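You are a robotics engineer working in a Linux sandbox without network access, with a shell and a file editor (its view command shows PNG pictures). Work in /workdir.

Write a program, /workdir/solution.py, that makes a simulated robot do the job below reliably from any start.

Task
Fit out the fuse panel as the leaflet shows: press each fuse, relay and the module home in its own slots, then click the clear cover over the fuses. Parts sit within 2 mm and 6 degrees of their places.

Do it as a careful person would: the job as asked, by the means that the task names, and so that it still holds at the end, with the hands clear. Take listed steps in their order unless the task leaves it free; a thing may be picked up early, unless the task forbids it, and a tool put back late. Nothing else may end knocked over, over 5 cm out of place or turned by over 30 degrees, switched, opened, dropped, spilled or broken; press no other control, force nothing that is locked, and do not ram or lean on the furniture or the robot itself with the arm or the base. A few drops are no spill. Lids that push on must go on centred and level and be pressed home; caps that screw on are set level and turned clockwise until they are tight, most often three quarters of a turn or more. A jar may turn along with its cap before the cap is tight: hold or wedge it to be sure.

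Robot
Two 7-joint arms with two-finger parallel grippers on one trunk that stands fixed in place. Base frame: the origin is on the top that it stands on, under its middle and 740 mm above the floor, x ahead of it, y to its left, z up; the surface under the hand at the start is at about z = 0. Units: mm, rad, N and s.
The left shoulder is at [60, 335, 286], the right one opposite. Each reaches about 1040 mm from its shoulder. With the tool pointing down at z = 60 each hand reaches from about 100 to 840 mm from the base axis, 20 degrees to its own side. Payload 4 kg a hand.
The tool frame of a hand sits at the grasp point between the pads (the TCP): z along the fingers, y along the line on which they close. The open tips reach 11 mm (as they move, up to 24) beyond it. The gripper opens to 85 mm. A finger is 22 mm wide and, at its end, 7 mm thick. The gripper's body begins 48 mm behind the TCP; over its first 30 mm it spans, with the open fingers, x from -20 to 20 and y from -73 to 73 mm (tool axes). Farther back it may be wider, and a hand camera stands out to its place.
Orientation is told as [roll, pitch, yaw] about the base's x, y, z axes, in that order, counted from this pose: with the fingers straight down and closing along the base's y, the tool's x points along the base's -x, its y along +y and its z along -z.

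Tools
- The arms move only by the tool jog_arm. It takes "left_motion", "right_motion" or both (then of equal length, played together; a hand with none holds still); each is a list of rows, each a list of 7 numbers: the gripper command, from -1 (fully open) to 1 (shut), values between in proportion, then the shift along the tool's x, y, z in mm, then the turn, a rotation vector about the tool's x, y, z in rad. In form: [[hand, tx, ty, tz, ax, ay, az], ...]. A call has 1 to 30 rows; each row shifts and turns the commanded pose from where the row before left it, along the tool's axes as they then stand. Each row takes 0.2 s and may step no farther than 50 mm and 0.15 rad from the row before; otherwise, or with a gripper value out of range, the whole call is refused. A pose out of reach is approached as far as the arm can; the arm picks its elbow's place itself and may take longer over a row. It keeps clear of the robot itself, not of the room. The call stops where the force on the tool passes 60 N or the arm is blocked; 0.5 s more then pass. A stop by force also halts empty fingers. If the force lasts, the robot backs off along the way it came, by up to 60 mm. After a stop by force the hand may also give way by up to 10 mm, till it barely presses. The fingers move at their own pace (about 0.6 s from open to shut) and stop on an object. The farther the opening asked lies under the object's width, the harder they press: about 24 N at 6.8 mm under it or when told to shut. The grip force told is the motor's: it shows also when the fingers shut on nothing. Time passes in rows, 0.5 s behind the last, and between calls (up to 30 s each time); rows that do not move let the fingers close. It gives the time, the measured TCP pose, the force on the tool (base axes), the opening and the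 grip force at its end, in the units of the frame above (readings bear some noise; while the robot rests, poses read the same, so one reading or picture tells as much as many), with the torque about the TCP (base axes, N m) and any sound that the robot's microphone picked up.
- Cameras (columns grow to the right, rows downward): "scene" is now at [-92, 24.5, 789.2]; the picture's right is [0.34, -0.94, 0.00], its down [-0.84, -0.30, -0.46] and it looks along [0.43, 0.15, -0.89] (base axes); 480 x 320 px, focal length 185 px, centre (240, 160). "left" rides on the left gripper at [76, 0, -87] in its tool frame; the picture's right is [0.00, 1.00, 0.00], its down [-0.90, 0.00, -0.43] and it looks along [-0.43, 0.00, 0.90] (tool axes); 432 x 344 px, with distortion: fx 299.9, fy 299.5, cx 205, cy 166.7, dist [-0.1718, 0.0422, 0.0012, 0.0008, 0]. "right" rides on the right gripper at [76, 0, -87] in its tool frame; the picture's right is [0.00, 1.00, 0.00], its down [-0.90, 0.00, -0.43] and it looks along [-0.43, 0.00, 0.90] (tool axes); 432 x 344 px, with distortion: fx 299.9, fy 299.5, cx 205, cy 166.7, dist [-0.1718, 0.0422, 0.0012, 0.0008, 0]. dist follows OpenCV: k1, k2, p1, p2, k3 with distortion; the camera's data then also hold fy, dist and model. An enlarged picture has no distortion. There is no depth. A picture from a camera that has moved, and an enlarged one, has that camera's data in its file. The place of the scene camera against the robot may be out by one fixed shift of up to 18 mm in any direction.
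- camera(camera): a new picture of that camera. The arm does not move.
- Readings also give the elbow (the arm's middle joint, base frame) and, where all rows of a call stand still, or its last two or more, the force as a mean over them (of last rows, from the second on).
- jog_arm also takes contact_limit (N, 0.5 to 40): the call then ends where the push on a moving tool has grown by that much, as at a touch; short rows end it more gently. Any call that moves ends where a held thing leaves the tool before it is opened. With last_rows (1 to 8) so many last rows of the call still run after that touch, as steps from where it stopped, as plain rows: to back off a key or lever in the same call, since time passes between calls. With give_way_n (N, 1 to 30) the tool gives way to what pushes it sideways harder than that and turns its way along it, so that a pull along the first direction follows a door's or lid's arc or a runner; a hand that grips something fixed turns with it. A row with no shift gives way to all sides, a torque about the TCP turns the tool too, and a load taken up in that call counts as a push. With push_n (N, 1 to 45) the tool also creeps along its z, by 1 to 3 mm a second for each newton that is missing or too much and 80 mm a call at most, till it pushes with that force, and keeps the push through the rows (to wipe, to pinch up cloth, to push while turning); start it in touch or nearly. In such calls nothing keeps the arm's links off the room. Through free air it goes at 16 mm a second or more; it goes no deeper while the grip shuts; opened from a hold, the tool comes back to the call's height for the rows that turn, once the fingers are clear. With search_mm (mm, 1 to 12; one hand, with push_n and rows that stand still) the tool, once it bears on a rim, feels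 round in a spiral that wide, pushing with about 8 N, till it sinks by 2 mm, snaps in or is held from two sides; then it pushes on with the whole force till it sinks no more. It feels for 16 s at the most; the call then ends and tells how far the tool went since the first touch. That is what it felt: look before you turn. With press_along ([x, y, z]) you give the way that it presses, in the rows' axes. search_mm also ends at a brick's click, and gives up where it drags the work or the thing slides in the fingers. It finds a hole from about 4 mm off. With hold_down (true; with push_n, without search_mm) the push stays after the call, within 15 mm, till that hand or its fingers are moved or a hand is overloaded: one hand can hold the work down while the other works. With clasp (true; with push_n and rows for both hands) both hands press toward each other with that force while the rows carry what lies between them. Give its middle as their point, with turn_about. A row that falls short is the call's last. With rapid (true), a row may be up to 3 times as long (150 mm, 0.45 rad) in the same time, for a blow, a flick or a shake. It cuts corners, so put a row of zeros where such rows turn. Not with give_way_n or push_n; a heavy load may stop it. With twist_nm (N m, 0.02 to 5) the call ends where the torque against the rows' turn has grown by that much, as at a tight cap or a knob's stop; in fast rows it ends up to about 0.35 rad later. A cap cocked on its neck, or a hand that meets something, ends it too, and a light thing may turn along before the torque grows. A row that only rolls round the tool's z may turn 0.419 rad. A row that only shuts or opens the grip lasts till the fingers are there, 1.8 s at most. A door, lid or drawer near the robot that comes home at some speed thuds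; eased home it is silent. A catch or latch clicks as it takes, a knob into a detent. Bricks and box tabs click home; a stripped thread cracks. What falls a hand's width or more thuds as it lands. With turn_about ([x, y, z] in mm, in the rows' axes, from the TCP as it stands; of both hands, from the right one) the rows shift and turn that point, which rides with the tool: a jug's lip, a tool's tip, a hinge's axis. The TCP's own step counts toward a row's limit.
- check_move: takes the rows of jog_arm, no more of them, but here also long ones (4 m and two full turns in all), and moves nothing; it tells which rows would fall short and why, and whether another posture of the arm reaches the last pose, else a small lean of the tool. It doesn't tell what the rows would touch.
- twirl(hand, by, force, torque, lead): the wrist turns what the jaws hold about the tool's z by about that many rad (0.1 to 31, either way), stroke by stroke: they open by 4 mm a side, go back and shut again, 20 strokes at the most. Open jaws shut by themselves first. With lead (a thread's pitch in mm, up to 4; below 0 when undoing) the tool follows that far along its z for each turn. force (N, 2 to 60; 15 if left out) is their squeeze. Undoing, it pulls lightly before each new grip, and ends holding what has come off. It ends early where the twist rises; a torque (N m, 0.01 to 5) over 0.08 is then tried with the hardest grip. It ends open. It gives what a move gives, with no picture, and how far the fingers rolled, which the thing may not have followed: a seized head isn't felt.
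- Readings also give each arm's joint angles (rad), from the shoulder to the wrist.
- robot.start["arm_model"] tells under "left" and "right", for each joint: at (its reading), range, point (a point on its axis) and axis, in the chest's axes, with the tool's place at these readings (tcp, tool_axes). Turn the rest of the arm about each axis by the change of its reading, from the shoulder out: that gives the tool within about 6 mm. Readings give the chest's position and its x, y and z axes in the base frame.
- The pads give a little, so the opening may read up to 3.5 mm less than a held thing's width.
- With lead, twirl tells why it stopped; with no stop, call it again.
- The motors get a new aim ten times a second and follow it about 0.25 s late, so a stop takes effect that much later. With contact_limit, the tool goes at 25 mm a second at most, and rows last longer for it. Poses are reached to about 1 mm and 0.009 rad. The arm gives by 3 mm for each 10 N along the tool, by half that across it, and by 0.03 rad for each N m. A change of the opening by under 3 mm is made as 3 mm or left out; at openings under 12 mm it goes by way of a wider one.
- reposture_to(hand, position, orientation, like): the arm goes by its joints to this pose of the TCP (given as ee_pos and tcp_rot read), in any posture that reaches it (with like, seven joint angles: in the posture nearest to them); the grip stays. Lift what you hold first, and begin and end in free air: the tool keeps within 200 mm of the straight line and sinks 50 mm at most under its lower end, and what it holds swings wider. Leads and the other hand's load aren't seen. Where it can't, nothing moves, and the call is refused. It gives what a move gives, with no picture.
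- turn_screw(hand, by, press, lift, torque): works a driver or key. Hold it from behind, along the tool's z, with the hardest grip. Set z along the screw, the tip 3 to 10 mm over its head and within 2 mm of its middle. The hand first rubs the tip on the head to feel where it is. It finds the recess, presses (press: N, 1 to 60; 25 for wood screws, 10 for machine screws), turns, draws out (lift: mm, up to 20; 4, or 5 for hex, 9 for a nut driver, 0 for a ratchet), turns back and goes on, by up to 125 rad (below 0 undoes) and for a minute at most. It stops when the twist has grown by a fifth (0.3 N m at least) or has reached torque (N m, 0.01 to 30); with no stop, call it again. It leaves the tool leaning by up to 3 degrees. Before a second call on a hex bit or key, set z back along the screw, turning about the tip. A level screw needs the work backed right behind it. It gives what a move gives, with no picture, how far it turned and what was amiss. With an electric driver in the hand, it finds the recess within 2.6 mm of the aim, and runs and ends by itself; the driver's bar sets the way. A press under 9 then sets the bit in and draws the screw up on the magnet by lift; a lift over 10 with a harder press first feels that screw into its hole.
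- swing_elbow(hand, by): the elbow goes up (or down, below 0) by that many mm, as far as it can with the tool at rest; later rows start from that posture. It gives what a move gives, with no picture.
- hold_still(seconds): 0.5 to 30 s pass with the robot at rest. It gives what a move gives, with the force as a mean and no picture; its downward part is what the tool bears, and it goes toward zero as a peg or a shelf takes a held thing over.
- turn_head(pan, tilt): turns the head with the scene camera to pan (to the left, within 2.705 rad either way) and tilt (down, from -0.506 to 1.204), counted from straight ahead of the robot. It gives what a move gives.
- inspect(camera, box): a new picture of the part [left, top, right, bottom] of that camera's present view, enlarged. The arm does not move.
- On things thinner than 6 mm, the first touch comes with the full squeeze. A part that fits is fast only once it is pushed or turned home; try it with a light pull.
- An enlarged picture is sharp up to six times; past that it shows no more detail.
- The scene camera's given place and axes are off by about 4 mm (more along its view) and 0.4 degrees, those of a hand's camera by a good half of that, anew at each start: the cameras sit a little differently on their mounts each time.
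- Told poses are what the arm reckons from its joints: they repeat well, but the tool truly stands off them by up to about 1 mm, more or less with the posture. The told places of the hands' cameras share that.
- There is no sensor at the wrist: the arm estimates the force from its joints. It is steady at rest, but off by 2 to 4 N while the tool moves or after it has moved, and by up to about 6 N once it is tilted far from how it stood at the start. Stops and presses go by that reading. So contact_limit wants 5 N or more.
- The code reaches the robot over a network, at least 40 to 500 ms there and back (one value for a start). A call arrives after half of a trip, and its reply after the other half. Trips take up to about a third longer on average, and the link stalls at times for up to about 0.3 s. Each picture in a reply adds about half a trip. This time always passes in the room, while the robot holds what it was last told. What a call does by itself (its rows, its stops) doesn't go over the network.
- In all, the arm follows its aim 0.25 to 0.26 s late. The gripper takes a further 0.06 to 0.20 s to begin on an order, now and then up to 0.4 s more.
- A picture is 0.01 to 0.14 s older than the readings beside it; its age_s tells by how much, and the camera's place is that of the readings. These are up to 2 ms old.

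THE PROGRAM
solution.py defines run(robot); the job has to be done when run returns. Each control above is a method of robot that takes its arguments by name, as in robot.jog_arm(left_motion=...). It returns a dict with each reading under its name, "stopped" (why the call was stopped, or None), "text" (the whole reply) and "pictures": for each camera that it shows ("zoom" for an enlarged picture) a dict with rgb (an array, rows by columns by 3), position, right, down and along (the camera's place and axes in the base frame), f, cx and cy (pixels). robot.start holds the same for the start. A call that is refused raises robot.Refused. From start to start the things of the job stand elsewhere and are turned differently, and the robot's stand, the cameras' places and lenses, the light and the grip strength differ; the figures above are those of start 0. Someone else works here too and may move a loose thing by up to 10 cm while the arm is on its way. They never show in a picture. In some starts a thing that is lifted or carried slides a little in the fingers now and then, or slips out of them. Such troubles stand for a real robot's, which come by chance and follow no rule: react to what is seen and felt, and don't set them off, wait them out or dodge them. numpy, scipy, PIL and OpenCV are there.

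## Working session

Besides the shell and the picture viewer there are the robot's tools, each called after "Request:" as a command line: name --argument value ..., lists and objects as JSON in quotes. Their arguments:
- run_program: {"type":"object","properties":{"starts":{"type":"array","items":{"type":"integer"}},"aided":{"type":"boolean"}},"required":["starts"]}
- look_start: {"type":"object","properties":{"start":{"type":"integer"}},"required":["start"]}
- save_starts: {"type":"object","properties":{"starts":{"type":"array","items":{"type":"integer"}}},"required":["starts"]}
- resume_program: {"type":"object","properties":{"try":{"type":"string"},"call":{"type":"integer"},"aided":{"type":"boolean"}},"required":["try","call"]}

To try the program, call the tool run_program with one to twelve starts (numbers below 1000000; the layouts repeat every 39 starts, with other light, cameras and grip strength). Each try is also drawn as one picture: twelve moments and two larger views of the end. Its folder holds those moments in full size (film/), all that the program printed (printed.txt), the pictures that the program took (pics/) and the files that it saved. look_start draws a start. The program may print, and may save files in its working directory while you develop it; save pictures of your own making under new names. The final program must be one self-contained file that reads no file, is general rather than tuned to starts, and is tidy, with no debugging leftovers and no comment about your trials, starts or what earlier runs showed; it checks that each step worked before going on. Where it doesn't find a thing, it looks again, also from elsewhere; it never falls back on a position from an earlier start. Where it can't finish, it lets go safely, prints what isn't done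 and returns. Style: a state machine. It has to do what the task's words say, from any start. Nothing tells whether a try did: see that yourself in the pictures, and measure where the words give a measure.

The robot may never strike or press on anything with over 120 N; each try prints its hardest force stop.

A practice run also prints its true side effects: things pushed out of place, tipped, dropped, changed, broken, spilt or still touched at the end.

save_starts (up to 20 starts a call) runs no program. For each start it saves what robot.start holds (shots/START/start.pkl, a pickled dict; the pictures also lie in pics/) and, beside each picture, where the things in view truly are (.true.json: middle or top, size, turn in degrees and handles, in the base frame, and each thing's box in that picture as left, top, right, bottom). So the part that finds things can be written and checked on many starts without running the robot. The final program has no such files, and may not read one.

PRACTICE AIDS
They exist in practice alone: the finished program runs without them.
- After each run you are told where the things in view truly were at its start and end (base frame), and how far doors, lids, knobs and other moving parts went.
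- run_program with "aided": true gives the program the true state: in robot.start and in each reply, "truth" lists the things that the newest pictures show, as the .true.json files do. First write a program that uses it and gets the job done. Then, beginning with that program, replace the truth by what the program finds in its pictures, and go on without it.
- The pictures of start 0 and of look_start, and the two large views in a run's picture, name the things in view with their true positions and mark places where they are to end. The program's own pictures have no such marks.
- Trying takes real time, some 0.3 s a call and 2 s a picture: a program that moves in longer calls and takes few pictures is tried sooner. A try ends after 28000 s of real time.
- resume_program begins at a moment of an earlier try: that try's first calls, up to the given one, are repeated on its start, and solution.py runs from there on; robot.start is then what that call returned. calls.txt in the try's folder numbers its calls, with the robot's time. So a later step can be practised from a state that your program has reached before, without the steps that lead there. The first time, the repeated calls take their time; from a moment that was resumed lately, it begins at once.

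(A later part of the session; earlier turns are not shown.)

```bash
cd /workdir && cat src/60_bench.py src/65_spot.py src/70_grasp.py
```

```text
# -------------------------------------------------------------------------------------------------------- the bench

LEVELS = (4.0, 14.0, PANEL_TOP, BLOCK_TOP)
MEETING_PLACE = np.array([130.0, 0.0, 95.0])


class Thing:
    """A part as it was last seen."""

    def __init__(self, kind, colour, where):
        self.kind, self.colour, self.pose = kind, colour, where

    @property
    def place(self):
        return apply(self.pose, self.kind.centre)

    def covers(self, place):
        return self.kind.shape.clearance(apply(inverse(self.pose), [(*place[:2], self.place[2])]))[0] < 4


class Bench:
    """Where everything is known to be."""

    def __init__(self):
        self.panel = self.sheet = None
        self.loose, self.fitted = [], []

    def seat(self, step):
        return self.panel @ pose(step.seat)

    @property
    def things(self):
        return self.loose + [Thing(step.kind, step.colour, self.seat(step)) for step in self.fitted]

    @property
    def tall_obstacles(self):
        found = [(STAND, np.eye(4)), (SURROUNDINGS, self.panel), (SHEET, self.sheet)]
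        return [(shape, where) for shape, where in found if where is not None]

    def low_obstacles(self, place, without=None):
        return [(FIXTURE, self.panel)] + [(thing.kind.shape, thing.pose) for thing in self.things
                                          if thing is not without and length(thing.place[:2] - place[:2]) < 130]

    def obstacles(self, place, without=None):
        return self.tall_obstacles + self.low_obstacles(place, without)

    def floor(self, points):
        """The height of the highest surface under each point, give or take a few mm."""
        local = apply(inverse(self.panel), points)
        heights = np.zeros(len(points))
        for level in LEVELS:
            inside = FIXTURE.clearance(local * (1, 1, 0) + (level - 0.01) * Z) < 0
            heights[inside & (points[:, 2] > level - 3)] = level
        return heights

    def footing(self, view, place, rise):
        """The point of support of a thing that the view shows at a place, with its middle `rise` above that point."""
        for level in (*LEVELS[::-1], 0.0):
            middle = view.on_level(view.project(place), level + rise)
            if self.floor(middle[None])[0] >= level:
                return middle - rise * Z

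    def settled(self, kind, where, eye):
        """A fitted pose slid along the line of sight till it rests on what lies under it."""
        corners = apply(where, kind.shape.corners)
        gap = (corners[:, 2] - self.floor(corners)).min()
        sight = apply(where, kind.centre) - eye
        return pose(-sight * gap / sight[2]) @ where if abs(gap) < 4 + length(sight) / 100 else where

    def free_places(self, hands):
        """Places on the bare bench that the hands reach well, the roomiest first."""
        places = apply(self.panel, list(itertools.product(range(-150, 190, 20), range(-340, 341, 20), [8.0])))
        room = np.full(len(places), 55.0)
        for shape, where in self.tall_obstacles[1:] + [(FIXTURE, self.panel)] + [
                (thing.kind.shape, thing.pose) for thing in self.loose]:
            room = np.minimum(room, shape.clearance(apply(inverse(where), places)))
        stretch = np.max([np.abs(length(places[:, :2] - hand.shoulder[:2]) - 470) for hand in hands], 0)
        merits = (room - 0.03 * length(places - apply(self.panel, MEETING_PLACE)) - np.maximum(stretch - 170, 0)
                  - np.maximum(170 - length(places), 0))
        return places[np.argsort(-merits)] * (1, 1, 0)

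    def ways_out(self, thing):
        """The level shifts by which a part can be dragged without running into anything, the roomiest end first."""
        low, corners = self.low_obstacles(thing.place, thing), apply(thing.pose, thing.kind.shape.corners) + 1.5 * Z
        ring = np.array([(thing.kind.radius + gap) * toward(angle) for gap in (0, 8, 16, 24)
                         for angle in np.arange(12) * PI / 6])
        tall, found = self.tall_obstacles[1:] + [(STAND, shift(z=-200))], []

        def room(points, obstacles):
            return np.min([shape.clearance(apply(inverse(where), points)) for shape, where in obstacles], 0)

        for heading in np.arange(16) * PI / 8:
            for distance in range(5, 81, 5):
                way = distance * toward(heading)
                if room(corners + way, low + tall).min() < min(0, room(corners, low + tall).min()) - 0.3:
                    break
                end = (thing.place + way)[None]
                crowding = (room(end * (1, 1, 0) + ring + (self.floor(end)[0] + 2) * Z, low + tall) < 0).mean()
                found.append((100 * crowding - 0.3 * min(room(end, tall)[0], 100) + 0.05 * distance, way))
        return [way for _, way in sorted(found, key=lambda entry: entry[0]) if length(way) > 14]


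# ------------------------------------------------------------------------------------------------- spotting the parts

HUES = {"red": 355, "orange": 30, "yellow": 52, "green": 135, "blue": 218, "purple": 268}
CELLS = np.array(list(itertools.product((np.arange(10) + 0.5) / 10 - 0.5, repeat=3)))
LAST = [0, 0, 0]

# For each size of spot: how far round it the bench is bare, the contrast that it usually has, and what it may be.
SPOT_SIZES = ((18, 0.35, (FUSE,)), (32, 0.27, (RELAY, FLASHER)), (60, 0.19, (MODULE, COVER)))


def top_view(view, middle, radius, step, height):
    """A picture's tones as seen from straight above, the points that they belong to, and which of these show."""
    offsets = np.arange(-radius, radius + 1, step)
    points = np.stack([*np.meshgrid(offsets, offsets), np.zeros((len(offsets),) * 2)], -1) + (*middle[:2], height)
    tones = cv2.remap(view.blurred(1.2), view.project(points).astype(np.float32), None, cv2.INTER_LINEAR)
    coarse = points[::3, ::3]
    shown = view.shows(coarse.reshape(-1, 3)).reshape(coarse.shape[:2])
    return tones, points, shown.repeat(3, 0).repeat(3, 1)[:len(offsets), :len(offsets)]


def peaks(scores, least, apart_by):
    """The cells that beat all others near them, the best first."""
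    best = cv2.dilate(scores.astype(np.float32), np.ones((2 * apart_by + 1,) * 2))
    cells = np.argwhere((scores.astype(np.float32) >= best) & (scores > least))
    return sorted(map(tuple, cells), key=lambda cell: -scores[cell])


def spots(view, middle, radius, size, least):
    """Places whose colour differs from all that lies about `size` mm round them, the plainest first."""
    cells = 8
    tones, points, shown = top_view(view, middle, radius + size, size / cells, min(20, size - 12))
    tones = cv2.GaussianBlur(tones * np.float32((0.3, 1, 1)), (0, 0), 1.2)
    contrasts = []
    for angle in np.arange(12) * PI / 6:
        roll = np.round(cells * toward(angle)[:2]).astype(int)
        contrast = length(tones - np.roll(tones, roll, (0, 1)))
        contrasts.append(np.where(np.roll(shown, roll, (0, 1)), contrast, np.inf))
    contrasts = np.sort(contrasts, 0)
    scores = np.where(shown & np.isfinite(contrasts[8]), (contrasts[0] + contrasts[1]) / 2, 0)
    scores, points = scores[cells:-cells, cells:-cells], points[cells:-cells, cells:-cells]
    return [points[cell] for cell in peaks(scores, least, 5)]


def panel_places(view):
    """Places where a grey slab of the panel's size lies on the yellowish bench, the likeliest first."""
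    step = 6
    tones, points, shown = top_view(view, (300, 0), 720, step, PANEL_TOP)
    greyness = np.where(shown, tones[..., 2], 0).astype(np.float32)
    sides = [np.roll(cv2.blur(greyness, box), roll, (0, 1))
             for box, roll in (((5, 30), (0, 14)), ((5, 30), (0, -14)), ((20, 5), (23, 0)), ((20, 5), (-23, 0)))]
    scores = cv2.blur(greyness, (19, 31)) - np.sort(sides, 0)[1:].mean(0)
    return [points[cell] * (1, 1, 0) for cell in peaks(scores * (np.abs(points[..., 0] - 300) < 200), 0.05, 10)]


def colour_at(view, points):
    """The name of the colour that the view shows at these points."""
    pixels = view.project(points[view.shows(points)]).round().astype(int)
    colours = view.rgb[pixels[:, 1], pixels[:, 0]].astype(float)
    if not len(colours):
        return None
    brightness = colours.max(1)
    colours = colours[brightness <= max(240, np.percentile(brightness, 20))]
    hue, saturation, value = cv2.cvtColor(np.median(colours, 0).astype(np.float32)[None, None], cv2.COLOR_RGB2HSV)[0, 0]
    LAST[:] = hue, saturation, value
    name = min(HUES, key=lambda name: abs(wrap(np.radians(hue - HUES[name]))))
    return name if saturation > (0.42 if name == "orange" else 0.3) else "grey"


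def colour_of(view, kind, where):
    return colour_at(view, apply(where, kind.centre + 0.7 * CELLS * kind.size))


def standing_out(view, kind, where):
    """By how much a part's body differs more from nearly all that lies round it than it does in itself."""
    points = apply(where, kind.centre + CELLS * kind.size)
    pixels = view.project(points[view.shows(points)])
    if len(pixels) < 0.15 * len(points):
        return 0.0
    outside = cv2.fillConvexPoly(np.ones(view.rgb.shape[:2], np.uint8), cv2.convexHull(pixels.astype(np.int32)), 0)
    distances = cv2.distanceTransform(outside, cv2.DIST_L2, 3) * view.pixel_size(points).mean() / np.sqrt(kind.radius)
    tones = view.blurred(1.2) * (0.3, 1, 1)
    contrasts = length(tones - np.median(tones[distances == 0], 0))
    return np.percentile(contrasts[(distances > 0.5) & (distances < 1)], 15) - np.median(contrasts[distances == 0])


def resting_poses(kind, place, odd):
    """The poses in which a part usually rests at a place, or the odd ones: tilted, on end or sunk in a hole."""
    lying = [turn(Y, PI / 2) @ turn(Z, roll) for roll in kind.rolls[::1 + 2 * (kind is FLASHER)]]
    attitudes = [np.eye(4)] if kind is COVER else lying
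    if odd:
        tilt = 0.55 if kind is FUSE else 0.3
        attitudes = [turn(axis, tilt) @ attitude for attitude in attitudes[:2] for axis in (X, Y, -X, -Y)]
        attitudes += [turn(X, PI), turn(X, PI / 2), lying[0] if kind is COVER else np.eye(4)]
    rises = [-apply(attitude, kind.shape.corners - kind.centre)[:, 2].min() for attitude in attitudes]
    sunk = [(np.eye(4), rises[-1] - 12)] if odd and kind is not COVER and place[2] > 10 else []
    return [pose(place + Z * rise) @ turn(Z, heading) @ attitude @ pose(-kind.centre)
            for attitude, rise in [*zip(attitudes, rises), *sunk] for heading in np.arange(24) * PI / 12]


def recognise(kind, view, place, odd):
    """The best fit of a kind of part that rests near a place."""
    tilt = 0.25 if odd else 0.06
    return search(kind.shape, [view], resting_poses(kind, place, odd), 4 + kind.radius / 2,
                  (9, 9, 3, tilt, tilt, 1))[0]


def rolled(kind, where):
    """The poses that a part's body can't tell from the given one."""
    return [where @ turn(Z, roll) for roll in kind.rolls]


# -------------------------------------------------------------------------------------------------- choosing a grasp

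PLUG, OFFER, FETCH, DRAG = "plug", "offer", "fetch", "drag"
TIP_TRIM, LEAST_CLEARANCE = 2.0, 1.2
MOST_LEAN = 0.85
PLUG_LEANS = (0, 0.25, -0.25, 0.4, -0.4)


class Grasp:
    """A way to take a part: to plug it in as it is held, to offer it to the other hand, or only to fetch it."""

    def __init__(self, purpose, tool, width, handle, back, cost):
        self.purpose, self.tool, self.width, self.cost = purpose, tool, width, cost
        self.handle, self.back, self.opening = handle, back, 0.0

    @property
    def share(self):
        """How much of the piece that is gripped lies between the pads."""
        inside = apply(inverse(self.tool), self.handle)
        beyond = np.column_stack([np.abs(inside[:, 0]) - PAD_HALF, inside[:, 2] - tip_depth(self.width)])
        return (length(np.maximum(beyond + PAD_ROUND, 0)) < PAD_ROUND).mean()

    def fit_in(self, thing, obstacles):
        """Draws the hand back and narrows it till it touches nothing else; tells whether a hold is left."""
        if self.purpose == DRAG:
            return clearance(whole_hand_shape(0), self.tool, obstacles) >= LEAST_CLEARANCE
        while self.share >= 0.17:
            room = clearance(whole_hand_shape(round(self.width), TIP_TRIM), self.tool, obstacles)
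            for play in (12, 7, 4.5) if room >= LEAST_CLEARANCE else ():
                room = clearance(whole_hand_shape(round(self.width + play), TIP_TRIM), self.tool,
                                 obstacles + [(thing.kind.shape, thing.pose)])
                if room >= LEAST_CLEARANCE:
                    self.opening = self.width + play
                    return True
            self.tool = pose(self.back * np.clip(LEAST_CLEARANCE + 0.05 - room, 0.3, 2)) @ self.tool
        return False


def grasps_of(thing):
    """All the ways to take a part, whatever stands round it."""
    kind, where = thing.kind, thing.pose
    upright = where[2, 2] > 0.8
    if kind is FLASHER and abs(where[2, 2]) < 0.7:
        where = where @ turn(Z, heading_of(where[2, :2]))
    size = RIB_SIZE if kind is COVER and upright else kind.size
    centre = Z * (kind.height - size[2] / 2)
    axes, handle, found = where[:3, :3].T, apply(where, centre + CELLS * size), []
    for closing, facing in itertools.product(range(3), (1, -1)):
        down = max({0, 1, 2} - {closing}, key=lambda index: abs(axes[index, 2]))
        side = 3 - closing - down
        contacts = kind.reach * (closing == 2)
        width = size[closing] + contacts
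        if abs(axes[closing, 2]) > 0.5 or width > 70:
            continue
        square = frame(apply(where, centre - Z * contacts / 2), facing * axes[side],
                       -np.sign(axes[down, 2]) * axes[down])
        depth = min(size[down] / 2 + 1.5, 9)
        ways = [(FETCH, along * size[side], depth, lean, 5 + 2 * abs(along) + 6 * (contacts > 0) + width / 50)
                for along in ((0, 0.5, -0.5, 0.9, -0.9) if kind is FUSE else (0, 0.3, -0.3))
                for lean in (0, 0.3, -0.3, 0.6, -0.6)]
        any_side = kind in (RELAY, FLASHER)
        if upright and (closing == 0 or any_side):
            ways += [(PLUG, 0, kind.plug_cover - size[2] / 2 + 3 * abs(lean), lean, 0) for lean in PLUG_LEANS]
        if side == 2 and facing == -1 and kind is not COVER and (closing == 1 or any_side):
            along = kind.height / 2 - kind.pick_cover + PAD_HALF
            ways += [(OFFER, along - 10 * lean, depth, lean, 1) for lean in (0, 0.2, -0.2)]
        for purpose, along, depth, lean, cost in ways:
            tool = square @ shift(along, 0, depth) @ fingertip(width, lean)
            if tool[2, 2] < -0.7:
                awry = laying_down(kind, inverse(tool) @ where)[1] if purpose == FETCH else 0
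                cost += 3 * abs(lean) + 2 * (lean < -0.5) + 5 * awry
                found.append(Grasp(purpose, tool, width, handle, -square[:3, 2], cost))
    return found + drags_of(thing)


def drags_of(thing):
    """The ways to set the shut fingertips on a part, to drag it out of a tight place."""
    body = apply(thing.pose, thing.kind.centre + CELLS * thing.kind.size / 0.9)
    found = []
    for heading, lean, along in itertools.product(np.arange(12) * PI / 6, (0, 0.3, 0.6), (0, 6, -6)):
        place = thing.place + along * toward(heading)
        place[2] = body[length(body[:, :2] - place[:2]) < 9, 2].max(initial=thing.place[2])
        tool = pointing_down(place, heading) @ fingertip(0, lean)
        found.append(Grasp(DRAG, tool, 0, body, Z, 9 + lean + abs(along) / 6))
    return found


def laying_down(kind, held):
    """The lean of the tool, from pointing down, that brings a held part nearest to its usual resting pose, and the
    angle that is still missing then."""
    ups = [Z] if kind is COVER else [X, -X] + [Y, -Y] * (kind is RELAY)
    if kind is FLASHER:
        ups = [unit(-held[2, :3] * (1, 1, 0) - 1e-3 * held[0, :3] * (1, 1, 0))]
    up = min((held[:3, :3] @ up for up in ups), key=lambda up: up[2])
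    angle = np.arccos(np.clip(-up[2], -1, 1))
    return turn(unit(np.cross(up, -Z) + 1e-6 * Y), min(angle, MOST_LEAN)), max(angle - MOST_LEAN, 0)


def pinched(kind, held):
    """The nearest pose in which a part sits square and centred between the pads."""
    across = held[1, :3]
    square = np.where(np.abs(across) == np.abs(across).max(), across, 0)
    if kind is FLASHER and not square[2]:
        square = across * (1, 1, 0)
    middle = apply(held, kind.shape.middle)
    return pose(middle * (1, 0, 1)) @ turn(np.cross(held[:3, :3] @ unit(square), Y), 1) @ pose(-middle) @ held


def plug_grip(kind, part, cover, closing, lean):
    """The tool's pose with the fingers over the top `cover` mm of a part, closing as near along `closing` as the
    part's sides allow."""
    sides = {RELAY: (X, Y, -X, -Y), FLASHER: (closing @ part[:3, :3] * (1, 1, 0),)}.get(kind, (X, -X))
    side = max((part[:3, :3] @ unit(side) for side in sides), key=lambda side: side @ closing)
    square = frame(apply(part, Z * (kind.height - cover)), np.cross(side, -part[:3, 2]), -part[:3, 2])
    return square @ fingertip(kind.size[0], lean)
```

```bash
cd /workdir && cat src/80_job.py
```

```text
# ------------------------------------------------------------------------------------------------ the state machine

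MOST_ROUNDS = 12
TILES = sorted(itertools.product((-185, 0, 175), (-300, -100, 100, 300)), key=lambda tile: abs(tile[1] - 40))


class Job:
    """Each state is a method that returns the next state. A state that finds its step gone wrong raises Setback."""

    def __init__(self, robot):
        self.robot, self.readings = robot, dict(robot.start)
        self.left, self.right = self.hands = [Hand(robot, self.readings, name) for name in ("left", "right")]
        self.bench = Bench()
        self.rounds = collections.Counter()
        self.setbacks_in_a_row = 0
        self.failed_grasps = []
        self.step = self.thing = self.grasp = self.last_seen = None
        self.holder = self.held = self.own_fit = None
        self.plug_tries = 0

    def run(self):
        state = self.prepare
        while state:
            log("--", state.__name__)
            try:
                state = state()
            except (Setback, self.robot.Refused) as setback:
                print(f"{self.step.name if self.step else 'setting up'}: {setback}")
                log("SETBACK", self.step and self.step.name, state.__name__, setback)
                self.setbacks_in_a_row += 1
                state = self.recover if self.setbacks_in_a_row < 8 else self.finish

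    @property
    def kind(self):
        return self.step.kind

    @property
    def seat(self):
        return self.bench.seat(self.step)

    def other(self, hand):
        return self.right if hand is self.left else self.left

    # ------------------------------------------------------------------------------------------------ getting about

    def way(self, hand, goal, *onward):
        """A clear route to a goal, if the arm can go it and on through the further poses."""
        bench, shape = self.bench, whole_hand_shape(round(hand.asked_opening, -1))
        laden = hand is self.holder and hand.is_holding

        def room(tool):
            return clearance(shape, tool, bench.tall_obstacles)

        def passes_over(tool):
            low = bench.low_obstacles(tool[:3, 3]) + [(STAND, shift(z=20))]
            return min(clearance(shape, tool, low), clearance(self.kind.shape, tool @ self.held, low)) > 14

        if all(hand.spans(tool) for tool in (goal, *onward)):
            needed = min(20, room(hand.pose), room(goal)) - 2
            for height in (75, 95, 115) * laden + (145, 215) * (bench.sheet is not None) + (300,):
                route = hand.route(goal, height)
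                tools = subdivided(route[:-1], 30)
                if all(room(tool) > needed and (height > 120 or passes_over(tool)) for tool in tools):
                    if hand.reaches([*route, *onward]):
                        return route
                    log("unreached", height, vec(goal))
        return None

    def send(self, hand, goal):
        route = self.way(hand, goal)
        if not route:
            self.park(hand)
            route = self.way(hand, goal)
        if not route:
            raise Setback(f"the {hand.name} hand has no way to where it is needed")
        hand.travel(route)

    def park(self, hand):
        if not hand.is_at(hand.rest):
            hand.travel(self.way(hand, hand.rest) or hand.route(hand.rest, 300))
            hand.untwist()

    def look_over(self, place, radius, turned=0.0):
        """Takes the handiest hand above a place and looks at it; None if no hand gets there."""
        options, obstacles = [], self.bench.tall_obstacles
        ground = place + rectangle(140, 140, 3)
        for hand, standoff, roll in itertools.product(self.hands, (50, -10, 120), np.arange(-3, 5) * PI / 4):
            heading = heading_of(place - hand.shoulder) + roll
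            tool = pointing_down(place + standoff * toward(heading) + 200 * Z, heading)
            hidden = STAND.hides(ground, apply(tool, hand.mount[:3, 3])).sum()
            cost = (0.3 * abs(roll - turned) + 0.02 * abs(standoff - 50) + 0.5 * hidden
                    + apart(hand.pose, tool)[0] / 400)
            if hand.spans(tool, 10):
                options.append((cost, hand, tool))
        for _, hand, tool in sorted(options, key=lambda option: option[0]):
            if clearance(whole_hand_shape(85), tool, obstacles) > 25:
                self.park(self.other(hand))
                hand.asked_opening = 85
                route = self.way(hand, tool)
                if route:
                    hand.travel(route)
                    return hand, hand.look(place, radius, obstacles)
        return None, None

    # ------------------------------------------------------------------------------------------------------ finding

    def prepare(self):
        for hand in self.hands:
            for heading in (0, 1.2, -1.2):
                hand.travel(hand.route(hand.rest @ turn(Z, heading), 300))
                if hand.calibrate():
                    break
            else:
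                raise Setback(f"the {hand.name} camera does not make out its fingers")
            self.park(hand)
            log(hand.name, vec(inverse(CAMERA_MOUNT) @ hand.mount))
        return self.find_panel

    def scene_view(self, place=None, radius=None):
        picture = self.robot.camera(camera="scene")["pictures"]["scene"]
        view = View(picture, told_camera(picture))
        if place is not None:
            picture = enlarged(self.robot, "scene", view.project(place), radius / view.pixel_size(place))
        return View(picture, told_camera(picture))

    def find_panel(self):
        """Finds the panel and its leaflet with the head's camera, and measures the panel with a hand's."""
        bench, spread = self.bench, (30, 30, 3, 0.005, 0.005, 0.1)
        for pan in (None, 0.0, 0.6, -0.6):
            if pan is not None:
                self.robot.turn_head(pan=pan, tilt=1.1)
            for place in panel_places(self.scene_view())[:3]:
                view = self.scene_view(place, 170)
                panel = search(PANEL, [view], [pose(place) @ turn(Z, angle) for angle in (0, 0.1, -0.1)], 45, spread)[0]
                note("scene panel", panel, view, PANEL)
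                if panel.score < 0.35:
                    continue
                view = self.scene_view(apply(panel.pose, (340, 0, 130)), 380)
                guesses = [panel.pose @ shift(245, y) @ turn(Z, angle) for y in (-90, 0, 90) for angle in (0, 0.1, -0.1)]
                sheet = search(SHEET, [view], guesses, 70, spread)[0]
                note("sheet", sheet, view, SHEET)
                bench.panel, bench.sheet = panel.pose, sheet.pose
                _, view = self.look_over(panel.pose[:3, 3] * (1, 1, 0), 135)
                guess = pose(panel.pose[:3, 3] * (1, 1, 0)) @ turn(Z, heading_of(panel.pose[:3, 0]))
                close = search(PANEL, [view] if view else [], [guess], 30, (20, 20, 1, 0.003, 0.003, 0.05))[0]
                note("panel", close, view, PANEL)
                if close.score > 0.5 and sheet.score > 0.35:
                    bench.panel, bench.sheet = close.pose, pose((close.pose - panel.pose)[:3, 3]) @ sheet.pose
                    return self.survey
                for hand in self.hands:
                    self.park(hand)
                bench.panel = bench.sheet = None
        raise Setback("the panel and its leaflet are not to be seen")

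    def missing(self, kind):
        """The colours of the parts of a kind that are still to be found."""
        wanted = collections.Counter(step.colour for step in LEAFLET if step.kind is kind)
        return wanted - collections.Counter(thing.colour for thing in self.bench.things if thing.kind is kind)

    def sweep(self, tile, thorough=False, turned=0.0):
        """Looks over one tile of the bench and adds the parts that it shows to the known ones."""
        bench = self.bench
        hand, view = self.look_over(tile, 150, turned)
        for size, contrast, kinds in SPOT_SIZES if hand else ():
            for place in spots(view, tile, 140, size, contrast / (1 + 1.5 * thorough))[:10]:
                colour = colour_at(view, place + CELLS * size / 3)
                likely = [kind for kind in kinds if self.missing(kind)
                          and (thorough or kind is FUSE or colour in self.missing(kind))]
                outside = SURROUNDINGS.clearance(apply(inverse(bench.panel), [place]))[0] < -2
                if likely and not outside and not any(thing.covers(place) for thing in bench.things):
                    self.identify(hand, place, likely, thorough or size < 20)

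    def identify(self, hand, place, kinds, also_odd):
        bench = self.bench
        view = hand.look(place, max(kind.radius for kind in kinds) * 1.3 + 8, bench.obstacles(place))
        best = None
        for odd in (False, True)[:1 + also_odd]:
            for kind in kinds:
                fit = recognise(kind, view, bench.footing(view, place, kind.size[0] / 2), odd)
                if not best or fit.merit > best[1].merit + 0.05 * odd:
                    best = kind, fit
            if best[1].score > 0.72:
                break
        kind, fit = best
        thing = Thing(kind, colour_of(view, kind, fit.pose), bench.settled(kind, fit.pose, view.eye))
        plain = standing_out(view, kind, fit.pose)
        good = fit.score > 0.55 and (fit.key_score > 0.5 or plain > 0.12)
        good &= any(step.kind is kind and step.colour == thing.colour for step in LEAFLET)
        note(f"{'FOUND' if good else 'no'} {NAMES[kind]} {thing.colour} {np.round(LAST, 2)} p={plain:.2f} {thing.place.round()}", fit, view, kind.shape)
        if good and not any(known.covers(thing.place) for known in bench.things):
            bench.loose.append(thing)

    def survey(self):
        for tile in TILES:
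            if any(self.missing(step.kind) for step in LEAFLET):
                self.sweep(apply(self.bench.panel, (*tile, 0)))
        return self.choose

    def wanted(self):
        """The known loose parts that suit the present step."""
        return [thing for thing in self.bench.loose if (thing.kind, thing.colour) == (self.kind, self.step.colour)]

    def seek(self):
        """Looks for the present step's part, from where it was last seen outward, and then more closely."""
        tiles = [apply(self.bench.panel, (*tile, 0)) for tile in TILES]
        if self.last_seen is not None:
            tiles = sorted([self.last_seen * (1, 1, 0), *tiles], key=lambda tile: length(tile - self.last_seen))
        near = [(tile, thorough, 0) for thorough in (False, True) for tile in tiles[:2]] * (self.last_seen is not None)
        for tile, thorough, turned in near + [(tile, thorough, turned) for thorough, turned in (
                (False, 0), (True, PI / 2), (True, -PI / 2)) for tile in tiles]:
            self.sweep(tile, thorough, turned)
            if self.wanted():
                return self.approach
        self.rounds[self.step] += MOST_ROUNDS // 2
        raise Setback("the part is nowhere to be seen")

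    def choose(self):
        """Takes up the first open step of the leaflet; the cover goes on only over a full set of fuses."""
        open_steps = [step for step in LEAFLET if step not in self.bench.fitted]
        fuses_in = all(step.kind is not FUSE for step in open_steps)
        steps = [step for step in open_steps if self.rounds[step] < MOST_ROUNDS and (fuses_in or step.kind is not COVER)]
        if not steps:
            return self.finish
        if steps[0] is not self.step:
            self.step, self.last_seen, self.failed_grasps = steps[0], None, []
        log("=====", self.step.name)
        self.rounds[self.step] += 1
        self.thing = self.holder = None
        self.plug_tries = self.setbacks_in_a_row = 0
        return self.approach if self.wanted() else self.seek
```

```bash
cd /workdir && cat src/85_pick.py src/90_plug.py
```

```text
    # ------------------------------------------------------------------------------------------------------ picking

    def seatings(self, hand, held):
        """The part's poses in its seat that the hand reaches while holding it so, the handiest first."""
        seats = [self.seat @ flip for flip in self.kind.flips]
        seats = [seat for seat in seats
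                 if all(hand.spans(shift(z=height) @ seat @ inverse(held), 4) for height in (0, self.kind.reach + 45))]
        return sorted(seats, key=lambda seat: abs(hand.bearings(seat @ inverse(held))[3]))

    def plug_lean(self, taker, held):
        """The least lean of the taker's grip with which it reaches the seat, for a part that the giver holds so."""
        for lean in PLUG_LEANS:
            grip = plug_grip(self.kind, held, self.kind.plug_cover, -taker.side * Z, lean)
            seats = self.seatings(taker, inverse(grip) @ held)
            if seats and (not lean or abs(taker.bearings(seats[0] @ inverse(held) @ grip)[3]) < 2.4):
                return lean
        return None

    def effort(self, hand, grasp, thing):
        """What it takes a hand to carry a grasp through to its purpose; None if it can't."""
        held = inverse(grasp.tool) @ thing.pose
        if not hand.spans(grasp.tool) or grasp.purpose == PLUG and not self.seatings(hand, held):
            return None
        lean = self.plug_lean(self.other(hand), held) if grasp.purpose == OFFER else 0
        return None if lean is None else grasp.cost + hand.strain(grasp.tool) ** 2 + 4 * abs(lean)

    def approach(self):
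        """Chooses a grasp and goes to just above it."""
        options = [(self.effort(hand, grasp, thing), hand, grasp, thing) for thing in self.wanted()
                   for grasp in grasps_of(thing) for hand in self.hands]
        options = [option for option in options if option[0] is not None]
        for _, hand, grasp, thing in sorted(options, key=lambda option: option[0]):
            if not grasp.fit_in(thing, self.bench.obstacles(thing.place, thing)):
                continue
            if any(np.dot(apart(grasp.tool, tool), (1, 20)) < 5 for tool in self.failed_grasps):
                continue
            self.park(self.other(hand))
            hand.asked_opening = min(85, max(grasp.opening + 14, 40))
            route = self.way(hand, grasp.tool @ shift(z=-70), grasp.tool)
            if route:
                self.thing, self.grasp, self.holder, self.last_seen = thing, grasp, hand, thing.place
                log("grasp", hand.name, grasp.purpose, grasp.cost, grasp.width, grasp.opening, grasp.share)
                hand.travel(route)
                return self.pick
        self.thing = self.wanted()[0]
        self.last_seen, self.failed_grasps = self.thing.place, []
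        raise Setback("there is no way to take the part")

    def look_closely(self, hand, thing):
        """Measures a loose part anew; tells whether it lies about as it was thought to."""
        kind, before = thing.kind, thing.pose
        view = hand.look(apply(before, kind.shape.middle), kind.radius + 10, self.bench.obstacles(thing.place, thing))
        tilt = 0.04 if np.abs(before[2, :3]).max() > 0.99 else 0.2
        fit = search(kind.shape, [view], rolled(kind, before), 7, (3, 3, 2, tilt, tilt, 0.1))[0]
        if fit.score < 0.7:
            footing = self.bench.footing(view, thing.place, kind.size[0] / 2)
            fit = max([fit] + [recognise(kind, view, footing, odd) for odd in (False, True)], key=lambda fit: fit.merit)
        note("above", fit, view, kind.shape, before)
        if fit.score < 0.45:
            raise Setback("the part is no longer there")
        thing.pose = self.bench.settled(kind, fit.pose, view.eye)
        return apart(thing.pose, before, kind.centre)[0] < 9 and thing.pose[:3, 2] @ before[:3, 2] > 0.95

    def pick(self):
        thing, hand, planned = self.thing, self.holder, self.grasp
        if hand.move(planned.tool @ shift(z=-28 - thing.kind.radius / 3), pace=5, contact_limit=8):
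            self.failed_grasps.append(planned.tool)
            raise Setback("the hand met something")
        as_thought = self.look_closely(hand, thing)
        alike = [grasp for grasp in grasps_of(thing) if (grasp.purpose, grasp.width) == (planned.purpose, planned.width)]
        grasp = min(alike, key=lambda grasp: np.dot(apart(grasp.tool, planned.tool), (1, 40)), default=None)
        if not as_thought or not grasp or not grasp.fit_in(thing, self.bench.obstacles(thing.place, thing)):
            hand.move(hand.pose @ shift(z=-30))
            return self.choose
        self.failed_grasps.append(grasp.tool)
        hand.grip(grasp.opening)
        hand.move(grasp.tool @ shift(z=-28))
        hand.move(grasp.tool @ shift(z=-6), pace=4, contact_limit=8)
        if grasp.purpose == DRAG:
            self.grasp = grasp
            return self.drag
        if apart(hand.pose, grasp.tool)[0] < 8:
            hand.move(grasp.tool, pace=2, contact_limit=8)
        if apart(hand.pose, grasp.tool)[0] > 2.5:
            raise Setback("the fingers met something")
        hand.grip(0)
        log("width", hand.opening, hand.force, self.readings[hand.name + "_finger_force"], vec(inverse(grasp.tool) @ hand.pose)[:3], hand.joints)
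        if not max(grasp.width - 3.5, 2.5) < hand.opening < grasp.width + 2:
            hand.grip(grasp.opening)
            raise Setback("the fingers did not shut on the part")
        self.held = pinched(thing.kind, inverse(hand.pose) @ thing.pose)
        self.bench.loose.remove(thing)
        self.thing, self.failed_grasps = None, self.failed_grasps[:-1]
        if hand.move(shift(z=15) @ hand.pose, shift(z=15) @ hand.pose @ shift(z=-35), pace=10) or not hand.is_holding:
            raise Setback("the part did not come up with the hand")
        return {PLUG: self.show, OFFER: self.hand_over, FETCH: self.put_down}[grasp.purpose]

    def drag(self):
        """Presses lightly on the part with the fingertips and draws it into the open."""
        thing, hand, tool = self.thing, self.holder, self.grasp.tool
        obstacles = self.bench.obstacles(thing.place, thing)
        for way in self.bench.ways_out(thing):
            tools = subdivided([tool, pose(way) @ tool], 5)
            if hand.spans(tools[-1]) and all(clearance(whole_hand_shape(0), on, obstacles) > 0.8 for on in tools):
                log("drag", way)
                hand.move(shift(z=-4) @ tool, pace=2, contact_limit=5)
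                hand.jog([np.zeros(6)] * 3 + rows_through(subdivided([tool, tools[-1]], 3)), push_n=6)
                hand.move(shift(z=45) @ hand.pose, pace=10)
                self.bench.loose.remove(thing)
                self.last_seen = thing.place + way
                return self.choose
        raise Setback("there is no room to drag the part")

    def put_down(self):
        """Lays the held part on a free piece of bench, where it can be taken in a better way."""
        hand, kind = self.holder, self.kind
        self.park(self.other(hand))
        fit = self.fit_in_hand([self.own_view()], self.held)
        self.held = fit.pose if fit.score > 0.5 else self.held
        lean, _ = laying_down(kind, self.held)
        outline = np.vstack([apply(self.held, kind.shape.corners), hand.shape.corners])
        plugger = min(self.hands, key=lambda hand: hand.strain(pointing_down(self.seat[:3, 3] + 40 * Z, 0)))
        places = self.bench.free_places([hand, plugger if kind is COVER else self.other(plugger)])
        for place, roll in itertools.product(places[:40:4], (0, 1, -1, 2, -2, 3)):
            tool = pointing_down((0, 0, 0), heading_of(place - hand.shoulder) + roll) @ lean
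            middle = apply(tool @ self.held, kind.centre)
            tool = pose(place - (*middle[:2], apply(tool, outline)[:, 2].min())) @ tool
            room = clearance(whole_hand_shape(round(hand.opening + 10)), shift(z=8) @ tool, self.bench.obstacles(place))
            route = room > 3 and self.way(hand, shift(z=40) @ tool, tool)
            if route:
                hand.travel(route)
                hand.move(shift(z=8) @ tool, pace=5, contact_limit=8)
                hand.move(shift(z=-1) @ tool, pace=2, contact_limit=5)
                hand.grip(min(85, hand.opening + 12))
                hand.move(hand.pose @ shift(z=-45), pace=10)
                self.last_seen = place
                return self.choose
        raise Setback("there is no free place for the part")

    # ------------------------------------------------------------------------------------------------- handing over

    def own_view(self):
        return self.holder.look_in_hand(apply(self.held, self.kind.shape.middle), self.kind.radius + 8)

    def fit_in_hand(self, views, guess):
        """The held part's pose in the tool's frame, also where it has slid or turned between the fingers."""
        kind, spread = self.kind, (3, 0.1, 3, 0.003, 0.2, 0.003)
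        guess = pinched(kind, guess)
        fit = refine(kind.shape, views, guess, spread, 1.5)
        if fit.score < 0.7:
            middle = apply(guess, kind.shape.middle)
            sight = unit(middle - views[0].eye)
            guesses = [pinched(kind, pose(middle + sight * depth) @ turn(Y, angle) @ pose(-middle) @ guess)
                       for angle in np.arange(-4, 5) * 0.13 for depth in (-4, 0, 4)]
            fits = search(kind.shape, views, guesses, 10, (3, 0.5, 3, 0.003, 0.2, 0.003), sight, keep=4)
            fit = max(fit, refine(kind.shape, views, pinched(kind, fits[0].pose), spread, 1.0),
                      key=lambda fit: fit.merit)
        return fit

    def measure_held(self, views):
        """Takes the held part's pose, and the turn that its contacts show, from views in the holder's frame."""
        kind, fit = self.kind, self.fit_in_hand(views, self.held)
        if len(kind.rolls) > 1:
            fits = [refine(kind.shape, views, guess, (1, 0.1, 1, 0.003, 0.03, 0.003), 1.5) for guess in rolled(kind, fit.pose)]
            log("rolls", np.array([f.key_score for f in fits]))
            fit = max(fits, key=lambda fit: fit.merit)
        colour = colour_of(views[0], kind, fit.pose)
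        note(f"held {self.holder.name} {colour} {np.round(LAST, 2)}", fit, views[0], kind.shape, self.held)
        if fit.score < 0.4:
            raise Setback("the part can't be made out in the fingers")
        self.held = fit.pose

    def watch_held(self, giver, taker):
        """Measures the held part with both cameras, once each has seen where the other hand's pads really are.
        Returns the taker's pose in the giver's frame."""
        kind, lens = self.kind, inverse(giver.mount)
        middle = apply(self.holder.pose @ self.held, kind.shape.middle)
        tips = apply(taker.pose, Z * (tip_depth(taker.opening) - 8))
        from_giver = giver.look_in_hand(apply(inverse(giver.pose), (middle + tips) / 2),
                                        kind.radius + 8 + length(middle - tips) / 3)
        from_taker = taker.look_in_hand(apply(inverse(taker.pose), middle), kind.radius + 10)
        between = inverse(giver.pose) @ taker.pose
        part = [(kind.shape, lens @ (between if self.holder is taker else np.eye(4)) @ self.held)]
        view = from_giver.moved(lens, part)
        fit = refine(pad_shape(taker.opening), [view], lens @ between, (1.5, 1.5, 0.02, 0.001, 0.001, 0.002), 2.5)
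        note("taker pads", fit, view, pad_shape(taker.opening), lens @ between)
        between = giver.mount @ fit.pose if fit.score > 0.4 else between
        if self.holder is giver:
            view = from_taker.moved(lens @ between, part)
            fit = refine(pad_shape(giver.opening), [view], lens, (0.2, 0.2, 1.5, 0.001, 0.001, 0.002), 2.0)
            note("giver pads", fit, view, pad_shape(giver.opening), lens)
            between = inverse(fit.pose) @ lens @ between if fit.score > 0.35 else between
        into = np.eye(4) if self.holder is giver else inverse(between)
        self.measure_held([from_giver.moved(into, [(taker.shape, into @ between)]),
                           from_taker.moved(into @ between, [(giver.shape, into)])])
        if self.holder is taker:
            self.own_fit = refine(kind.shape, [from_taker], self.held, (1, 0.1, 1, 0.003, 0.02, 0.003), 1.5)
            note(f"own ref c={self.own_fit.cross_score:.2f}", self.own_fit, from_taker, kind.shape, self.held)
        return between

    def offering_pose(self, giver):
        """The hands meet at a right angle, both leaning back a little, which keeps their wrists well bent."""
        place = apply(self.bench.panel, MEETING_PLACE + 14 * giver.side * Y)
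        return pose(place) @ turn(Y, 0.4) @ frame((0, 0, 0), (0, giver.side, -1), (0, -giver.side, -1))

    def hand_over(self):
        giver, kind = self.holder, self.kind
        taker = self.other(giver)
        closing, lean = giver.side * Z, self.plug_lean(taker, self.held) or 0
        askew = heading_of(plug_grip(kind, self.held, kind.plug_cover, closing, lean)[:3, 2])
        self.send(giver, self.offering_pose(giver) @ turn(Z, -askew))
        self.measure_held([self.own_view()])
        most_cover = kind.plug_cover + 4 * abs(lean)
        grip = giver.pose @ plug_grip(kind, self.held, most_cover, closing, lean)
        taker.asked_opening = kind.size[0] + 20
        self.send(taker, grip @ shift(z=-90))
        taker.move(grip @ shift(z=-most_cover - 7), pace=20)
        log("meet", lean, giver.joints, taker.joints)
        between = self.watch_held(giver, taker)
        for cover in np.arange(most_cover, 0.6 * most_cover, -0.2):
            grip = plug_grip(kind, self.held, cover, closing, lean)
            if clearance(hand_shape(round(kind.size[0])), grip, [(giver.shape, np.eye(4))]) > 1.2:
                break
        else:
            raise Setback("too little of the part stands out of the fingers")
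        taker.asked_opening = kind.size[0] + 12
        stopped = taker.move(taker.pose @ inverse(between) @ grip, pace=4, contact_limit=8)
        taker.grip(0)
        log("taken", cover, stopped, taker.opening, taker.force, giver.force)
        if not taker.is_holding or not kind.size[0] - 3.5 < taker.opening < kind.size[0] + 2.5:
            raise Setback("the other hand did not shut on the part")
        giver.grip(giver.opening + 14)
        self.holder, self.held = taker, inverse(grip) @ self.held
        giver.asked_opening = min(85, giver.asked_opening + 20)
        giver.move(giver.pose @ shift(z=-32), pace=12)
        return self.measure

    def show(self):
        """Brings a part that is held by its top before the other hand's camera."""
        hand, kind = self.holder, self.kind
        watcher = self.other(hand)
        post = self.offering_pose(watcher)
        tips = post @ frame((kind.plug_cover - kind.height - 5, 0, 20), watcher.side * Y, X)
        self.send(hand, tips @ shift(z=-tip_depth(hand.opening)))
        watcher.asked_opening = 85
        self.send(watcher, post @ shift(z=-90))
        watcher.move(post @ shift(z=-25 - kind.size[0] / 2), pace=20)
        return self.measure

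    def measure(self):
        watcher = self.other(self.holder)
        if not self.holder.is_holding:
            raise Setback("the part has left the fingers")
        self.watch_held(watcher, self.holder)
        watcher.move(watcher.pose @ shift(z=-60))
        self.park(watcher)
        return self.plug

    # ----------------------------------------------------------------------------------------------------- plugging

    def refit_panel(self, hand):
        standing = [(thing.kind.shape, thing.pose) for thing in self.bench.things]
        view = hand.look(self.seat[:3, 3], 45 + 25 * (self.kind is COVER),
                         [*standing, (self.kind.shape, hand.pose @ self.held)])
        level = pose(self.bench.panel[:3, 3] * (1, 1, 0)) @ turn(Z, heading_of(self.bench.panel[:3, 0]))
        fit = refine(PANEL, [view], self.bench.panel, (2, 2, 0.3, 0.002, 0.002, 0.005), 2.5, level)
        note("panel", fit, view, PANEL, self.bench.panel)
        if fit.score < 0.45:
            raise Setback("the panel is not where it was")
        self.bench.panel = fit.pose

    def has_slid(self):
        """Whether the part's edges have left the places where they were when it was measured."""
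        view = self.own_view()
        fit = Fit(self.kind.shape, [view], self.own_fit.pose)
        note(f"own c={fit.cross_score:.2f}/{self.own_fit.cross_score:.2f}", fit, view, self.kind.shape, self.own_fit.pose)
        return fit.cross_score < 0.55 * self.own_fit.cross_score

    def plug(self):
        """Lines the part up over its seat and pushes it in."""
        hand, kind = self.holder, self.kind
        clear = kind.reach or BLOCK_TOP - PANEL_TOP + FUSE.height
        seats = self.seatings(hand, self.held)
        if not seats:
            raise Setback("the hand does not reach the seat with the part held so")
        flip = inverse(self.seat) @ seats[0]

        def tool_at(height):
            return self.seat @ shift(z=height) @ flip @ inverse(self.held)

        self.plug_tries += 1
        self.send(hand, tool_at(clear + 25))
        for gap in (9, 2.5):
            if self.plug_tries < 3 and self.has_slid():
                hand.move(tool_at(clear + 25))
                return self.show
            self.refit_panel(hand)
            if hand.move(tool_at(clear + gap), pace=5, contact_limit=8):
                raise Setback("something is in the way over the seat")
        grip_depth = apply(inverse(self.held), hand.shape.corners)[:, 2].min()
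        if grip_depth > kind.height - 2.5 or self.held[2, 2] > -0.8 or clearance(
                hand.shape, tool_at(1), self.bench.low_obstacles(self.seat[:3, 3])) < 0:
            raise Setback("the part sits badly in the fingers")
        hand.picture(apply(self.held, kind.centre), kind.radius)
        log("off", vec(inverse(flip) @ inverse(self.seat) @ hand.pose @ self.held), kind.height - grip_depth, hand.joints)
        hand.heard = []
        hand.press(tool_at(0), kind.stall, (17, 21, 25))
        if not hand.snapped and not self.stands_in_seat():
            hand.move(shift(z=clear + 10) @ hand.pose, pace=5)
            if self.plug_tries > 3 or not hand.is_holding:
                raise Setback("the part does not go into its slots")
            return self.show
        hand.grip(max(13, hand.opening + 5))
        hand.move(hand.pose @ shift(z=-kind.height - 6), pace=8)
        return self.press_home

    def stands_in_seat(self):
        """Whether the held part has gone so far into its slots that it will stay there by itself."""
        hand, kind = self.holder, self.kind
        view = self.own_view().moved(inverse(self.seat) @ hand.pose, [(PANEL, pose(-np.array(self.step.seat)))])
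        now = inverse(self.seat) @ hand.pose @ self.held
        heading = turn(Z, round(heading_of(now[:3, 0]) / PI) * PI)
        fits = [refine(kind.shape, [view], shift(z=height) @ heading, (0.3, 0.3, 2, 0.02, 0.02, 0.01), 1.5)
                for height in np.arange(0, 13, 2.0)]
        fit = max(fits, key=lambda fit: fit.score)
        note("stands", fit, view, kind.shape)
        return fit.score > 0.5 and fit.pose[2, 3] < (3.0 if kind is FUSE else kind.stall + 2)

    def press_home(self):
        """Presses on the part's top with shut fingers and feels whether it is all the way down."""
        hand, kind = self.holder, self.kind
        self.last_seen = self.seat[:3, 3]
        top = pointing_down(apply(self.seat, Z * (kind.height - 0.8)), heading_of(hand.pose[:3, 0]))
        top = top @ fingertip(0, np.arcsin(hand.pose[2, 0]))
        hand.move(shift(z=kind.stall + 6) @ top)
        hand.grip(0)
        hand.move(shift(z=-4) @ top, pace=2, contact_limit=5)
        height = hand.pose[2, 3] - top[2, 3]
        log("touch", height, hand.heard)
        if height > -2.5:
            hand.press(top, max(height, 0), (25, 32, 40))
            height = hand.pose[2, 3] - top[2, 3]
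        hand.move(shift(z=30) @ top)
        log("pressed", height, hand.heard)
        if abs(height) > (2.5 if hand.snapped else 1.0):
            raise Setback("the part is not home")
        self.bench.fitted.append(self.step)
        return self.choose

    # ------------------------------------------------------------------------------------------- when things go wrong

    def recover(self):
        """Frees the hands; lays a held part down, and has a part that was lost or missed looked for anew."""
        if self.bench.panel is None or self.step is None:
            return self.survey if self.bench.panel is not None else self.prepare
        keeper = self.holder if self.holder and self.thing is None and self.holder.is_holding else None
        if self.holder and not keeper and self.thing is None and self.holder.asked_opening == 0:
            self.last_seen = self.holder.pose[:3, 3]
        for hand in self.hands:
            if hand is not keeper and not hand.is_at(hand.rest):
                hand.grip(max(hand.asked_opening, hand.opening + 6))
                hand.move(hand.pose @ shift(z=-45), pace=10)
        if self.thing in self.bench.loose:
            self.bench.loose.remove(self.thing)
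        self.thing, self.holder = None, keeper
        if keeper:
            keeper.move(shift(z=25) @ keeper.pose, pace=10)
            return self.put_down
        return self.choose

    def finish(self):
        """Lets go, takes the hands away and tells what is left undone."""
        for hand in self.hands:
            try:
                if hand.is_holding:
                    hand.move(shift(z=-hand.pose[2, 3]) @ hand.pose, pace=3, contact_limit=6)
                    hand.grip(hand.opening + 12)
                    hand.move(hand.pose @ shift(z=-45), pace=10)
                self.park(hand)
            except (Setback, self.robot.Refused) as setback:
                print(f"the {hand.name} hand could not be parked: {setback}")
        undone = [step.name for step in LEAFLET if step not in self.bench.fitted]
        print("Not done: " + ", ".join(undone) if undone else "The fuse panel is fitted out.")
        log("END", undone, self.readings["time_s"], [(t["name"], t["centre"][2]) for t in self.robot.truth.values() if "cover" in t["name"]])


def run(robot):
    Job(robot).run()


NAMES = {FUSE: "fuse", RELAY: "relay", FLASHER: "flasher", MODULE: "module", COVER: "cover"}
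```

```bash
cd /workdir && ls runs | tail -20; cat runs/022_start2/printed.txt; grep -n -E "SETBACK|=====|untwist|drag|END" runs/022_start2/log.txt | cut -c1-170
```

```text
018_start1
018_start11
018_start14
018_start19
018_start3
018_start4
018_start7
018_start9
019_start1
019_start10
019_start8
020_start1
020_start10
020_start2
020_start9
021_start1
022_start14
022_start2
022_start4
022_start7
red fuse (LAMP 10): the left hand did not get where it was sent (stopped in row 26 (left hand): the held thing left the tool; the commanded pose is now the measured one)
red fuse (LAMP 10): the left hand did not get where it was sent (stopped in row 22 (left hand): the held thing left the tool; the commanded pose is now the measured one)
orange fuse (DIAL 5): the left hand did not get where it was sent (stopped in row 7 (left hand): the held thing left the tool; the commanded pose is now the measured one)
orange fuse (DIAL 5): there is no free place for the part
orange fuse (DIAL 5): there is no free place for the part
orange fuse (DIAL 5): there is no free place for the part
orange fuse (DIAL 5): there is no free place for the part
orange fuse (DIAL 5): there is no free place for the part
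orange fuse (DIAL 5): there is no free place for the part
orange fuse (DIAL 5): there is no free place for the part
orange fuse (DIAL 5): there is no free place for the part
Not done: orange fuse (DIAL 5), green fuse (MAIN 30), yellow fuse (FAN 20), blue fuse (IGN 15), purple fuse (TAIL 3), black relay (START), blue relay (BEAM), black relay (HORN), ignition module, flasher relay, fuse cover
25:[73] ===== red fuse (LAMP 10)
27:[76] grasp left drag 9.3 0 0.0 0.0
30:[82] -- drag
31:[82] drag [-69.29  28.7    0.  ]
33:[85] ===== red fuse (LAMP 10)
37:[91] grasp left drag 9.6 0 0.0 0.0
40:[97] -- drag
41:[97] drag [-55.   0.   0.]
43:[100] ===== red fuse (LAMP 10)
47:[105] grasp left drag 9.6 0 0.0 0.0
50:[111] -- drag
51:[111] drag [-45.   0.   0.]
53:[114] ===== red fuse (LAMP 10)
64:[136] ===== red fuse (LAMP 10)
74:[152] SETBACK red fuse (LAMP 10) hand_over the left hand did not get where it was sent (stopped in row 26 (left hand): the held thing left the tool; the commanded pose
77:[154] ===== red fuse (LAMP 10)
81:[159] grasp left drag 9.0 0 0.0 0.0
84:[165] -- drag
85:[165] drag [-28.28 -28.28   0.  ]
88:[168] ===== red fuse (LAMP 10)
98:[184] SETBACK red fuse (LAMP 10) hand_over the left hand did not get where it was sent (stopped in row 22 (left hand): the held thing left the tool; the commanded pose
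101:[186] ===== red fuse (LAMP 10)
111:[207] ===== red fuse (LAMP 10)
154:[279] ===== orange fuse (DIAL 5)
174:[300] untwist right [ 0.37  0.15  1.31  1.68 -0.14  1.43  0.25]
175:[301] untwisted [-0.16  0.08  0.66  1.66 -0.06  1.42  0.12]
183:[320] ===== orange fuse (DIAL 5)
193:[336] SETBACK orange fuse (DIAL 5) hand_over the left hand did not get where it was sent (stopped in row 7 (left hand): the held thing left the tool; the commanded po
196:[338] ===== orange fuse (DIAL 5)
200:[349] grasp left drag 10.0 0 0.0 0.0
203:[355] -- drag
204:[355] drag [ -0. -80.   0.]
207:[358] ===== orange fuse (DIAL 5)
216:[375] SETBACK orange fuse (DIAL 5) put_down there is no free place for the part
219:[377] SETBACK orange fuse (DIAL 5) put_down there is no free place for the part
222:[379] SETBACK orange fuse (DIAL 5) put_down there is no free place for the part
225:[381] SETBACK orange fuse (DIAL 5) put_down there is no free place for the part
228:[383] SETBACK orange fuse (DIAL 5) put_down there is no free place for the part
231:[385] SETBACK orange fuse (DIAL 5) put_down there is no free place for the part
234:[387] SETBACK orange fuse (DIAL 5) put_down there is no free place for the part
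237:[389] SETBACK orange fuse (DIAL 5) put_down there is no free place for the part
240:[396] END ['orange fuse (DIAL 5)', 'green fuse (MAIN 30)', 'yellow fuse (FAN 20)', 'blue fuse (IGN 15)', 'purple fuse (TAIL 3)', 'black relay (START)', 'blue relay (B
```

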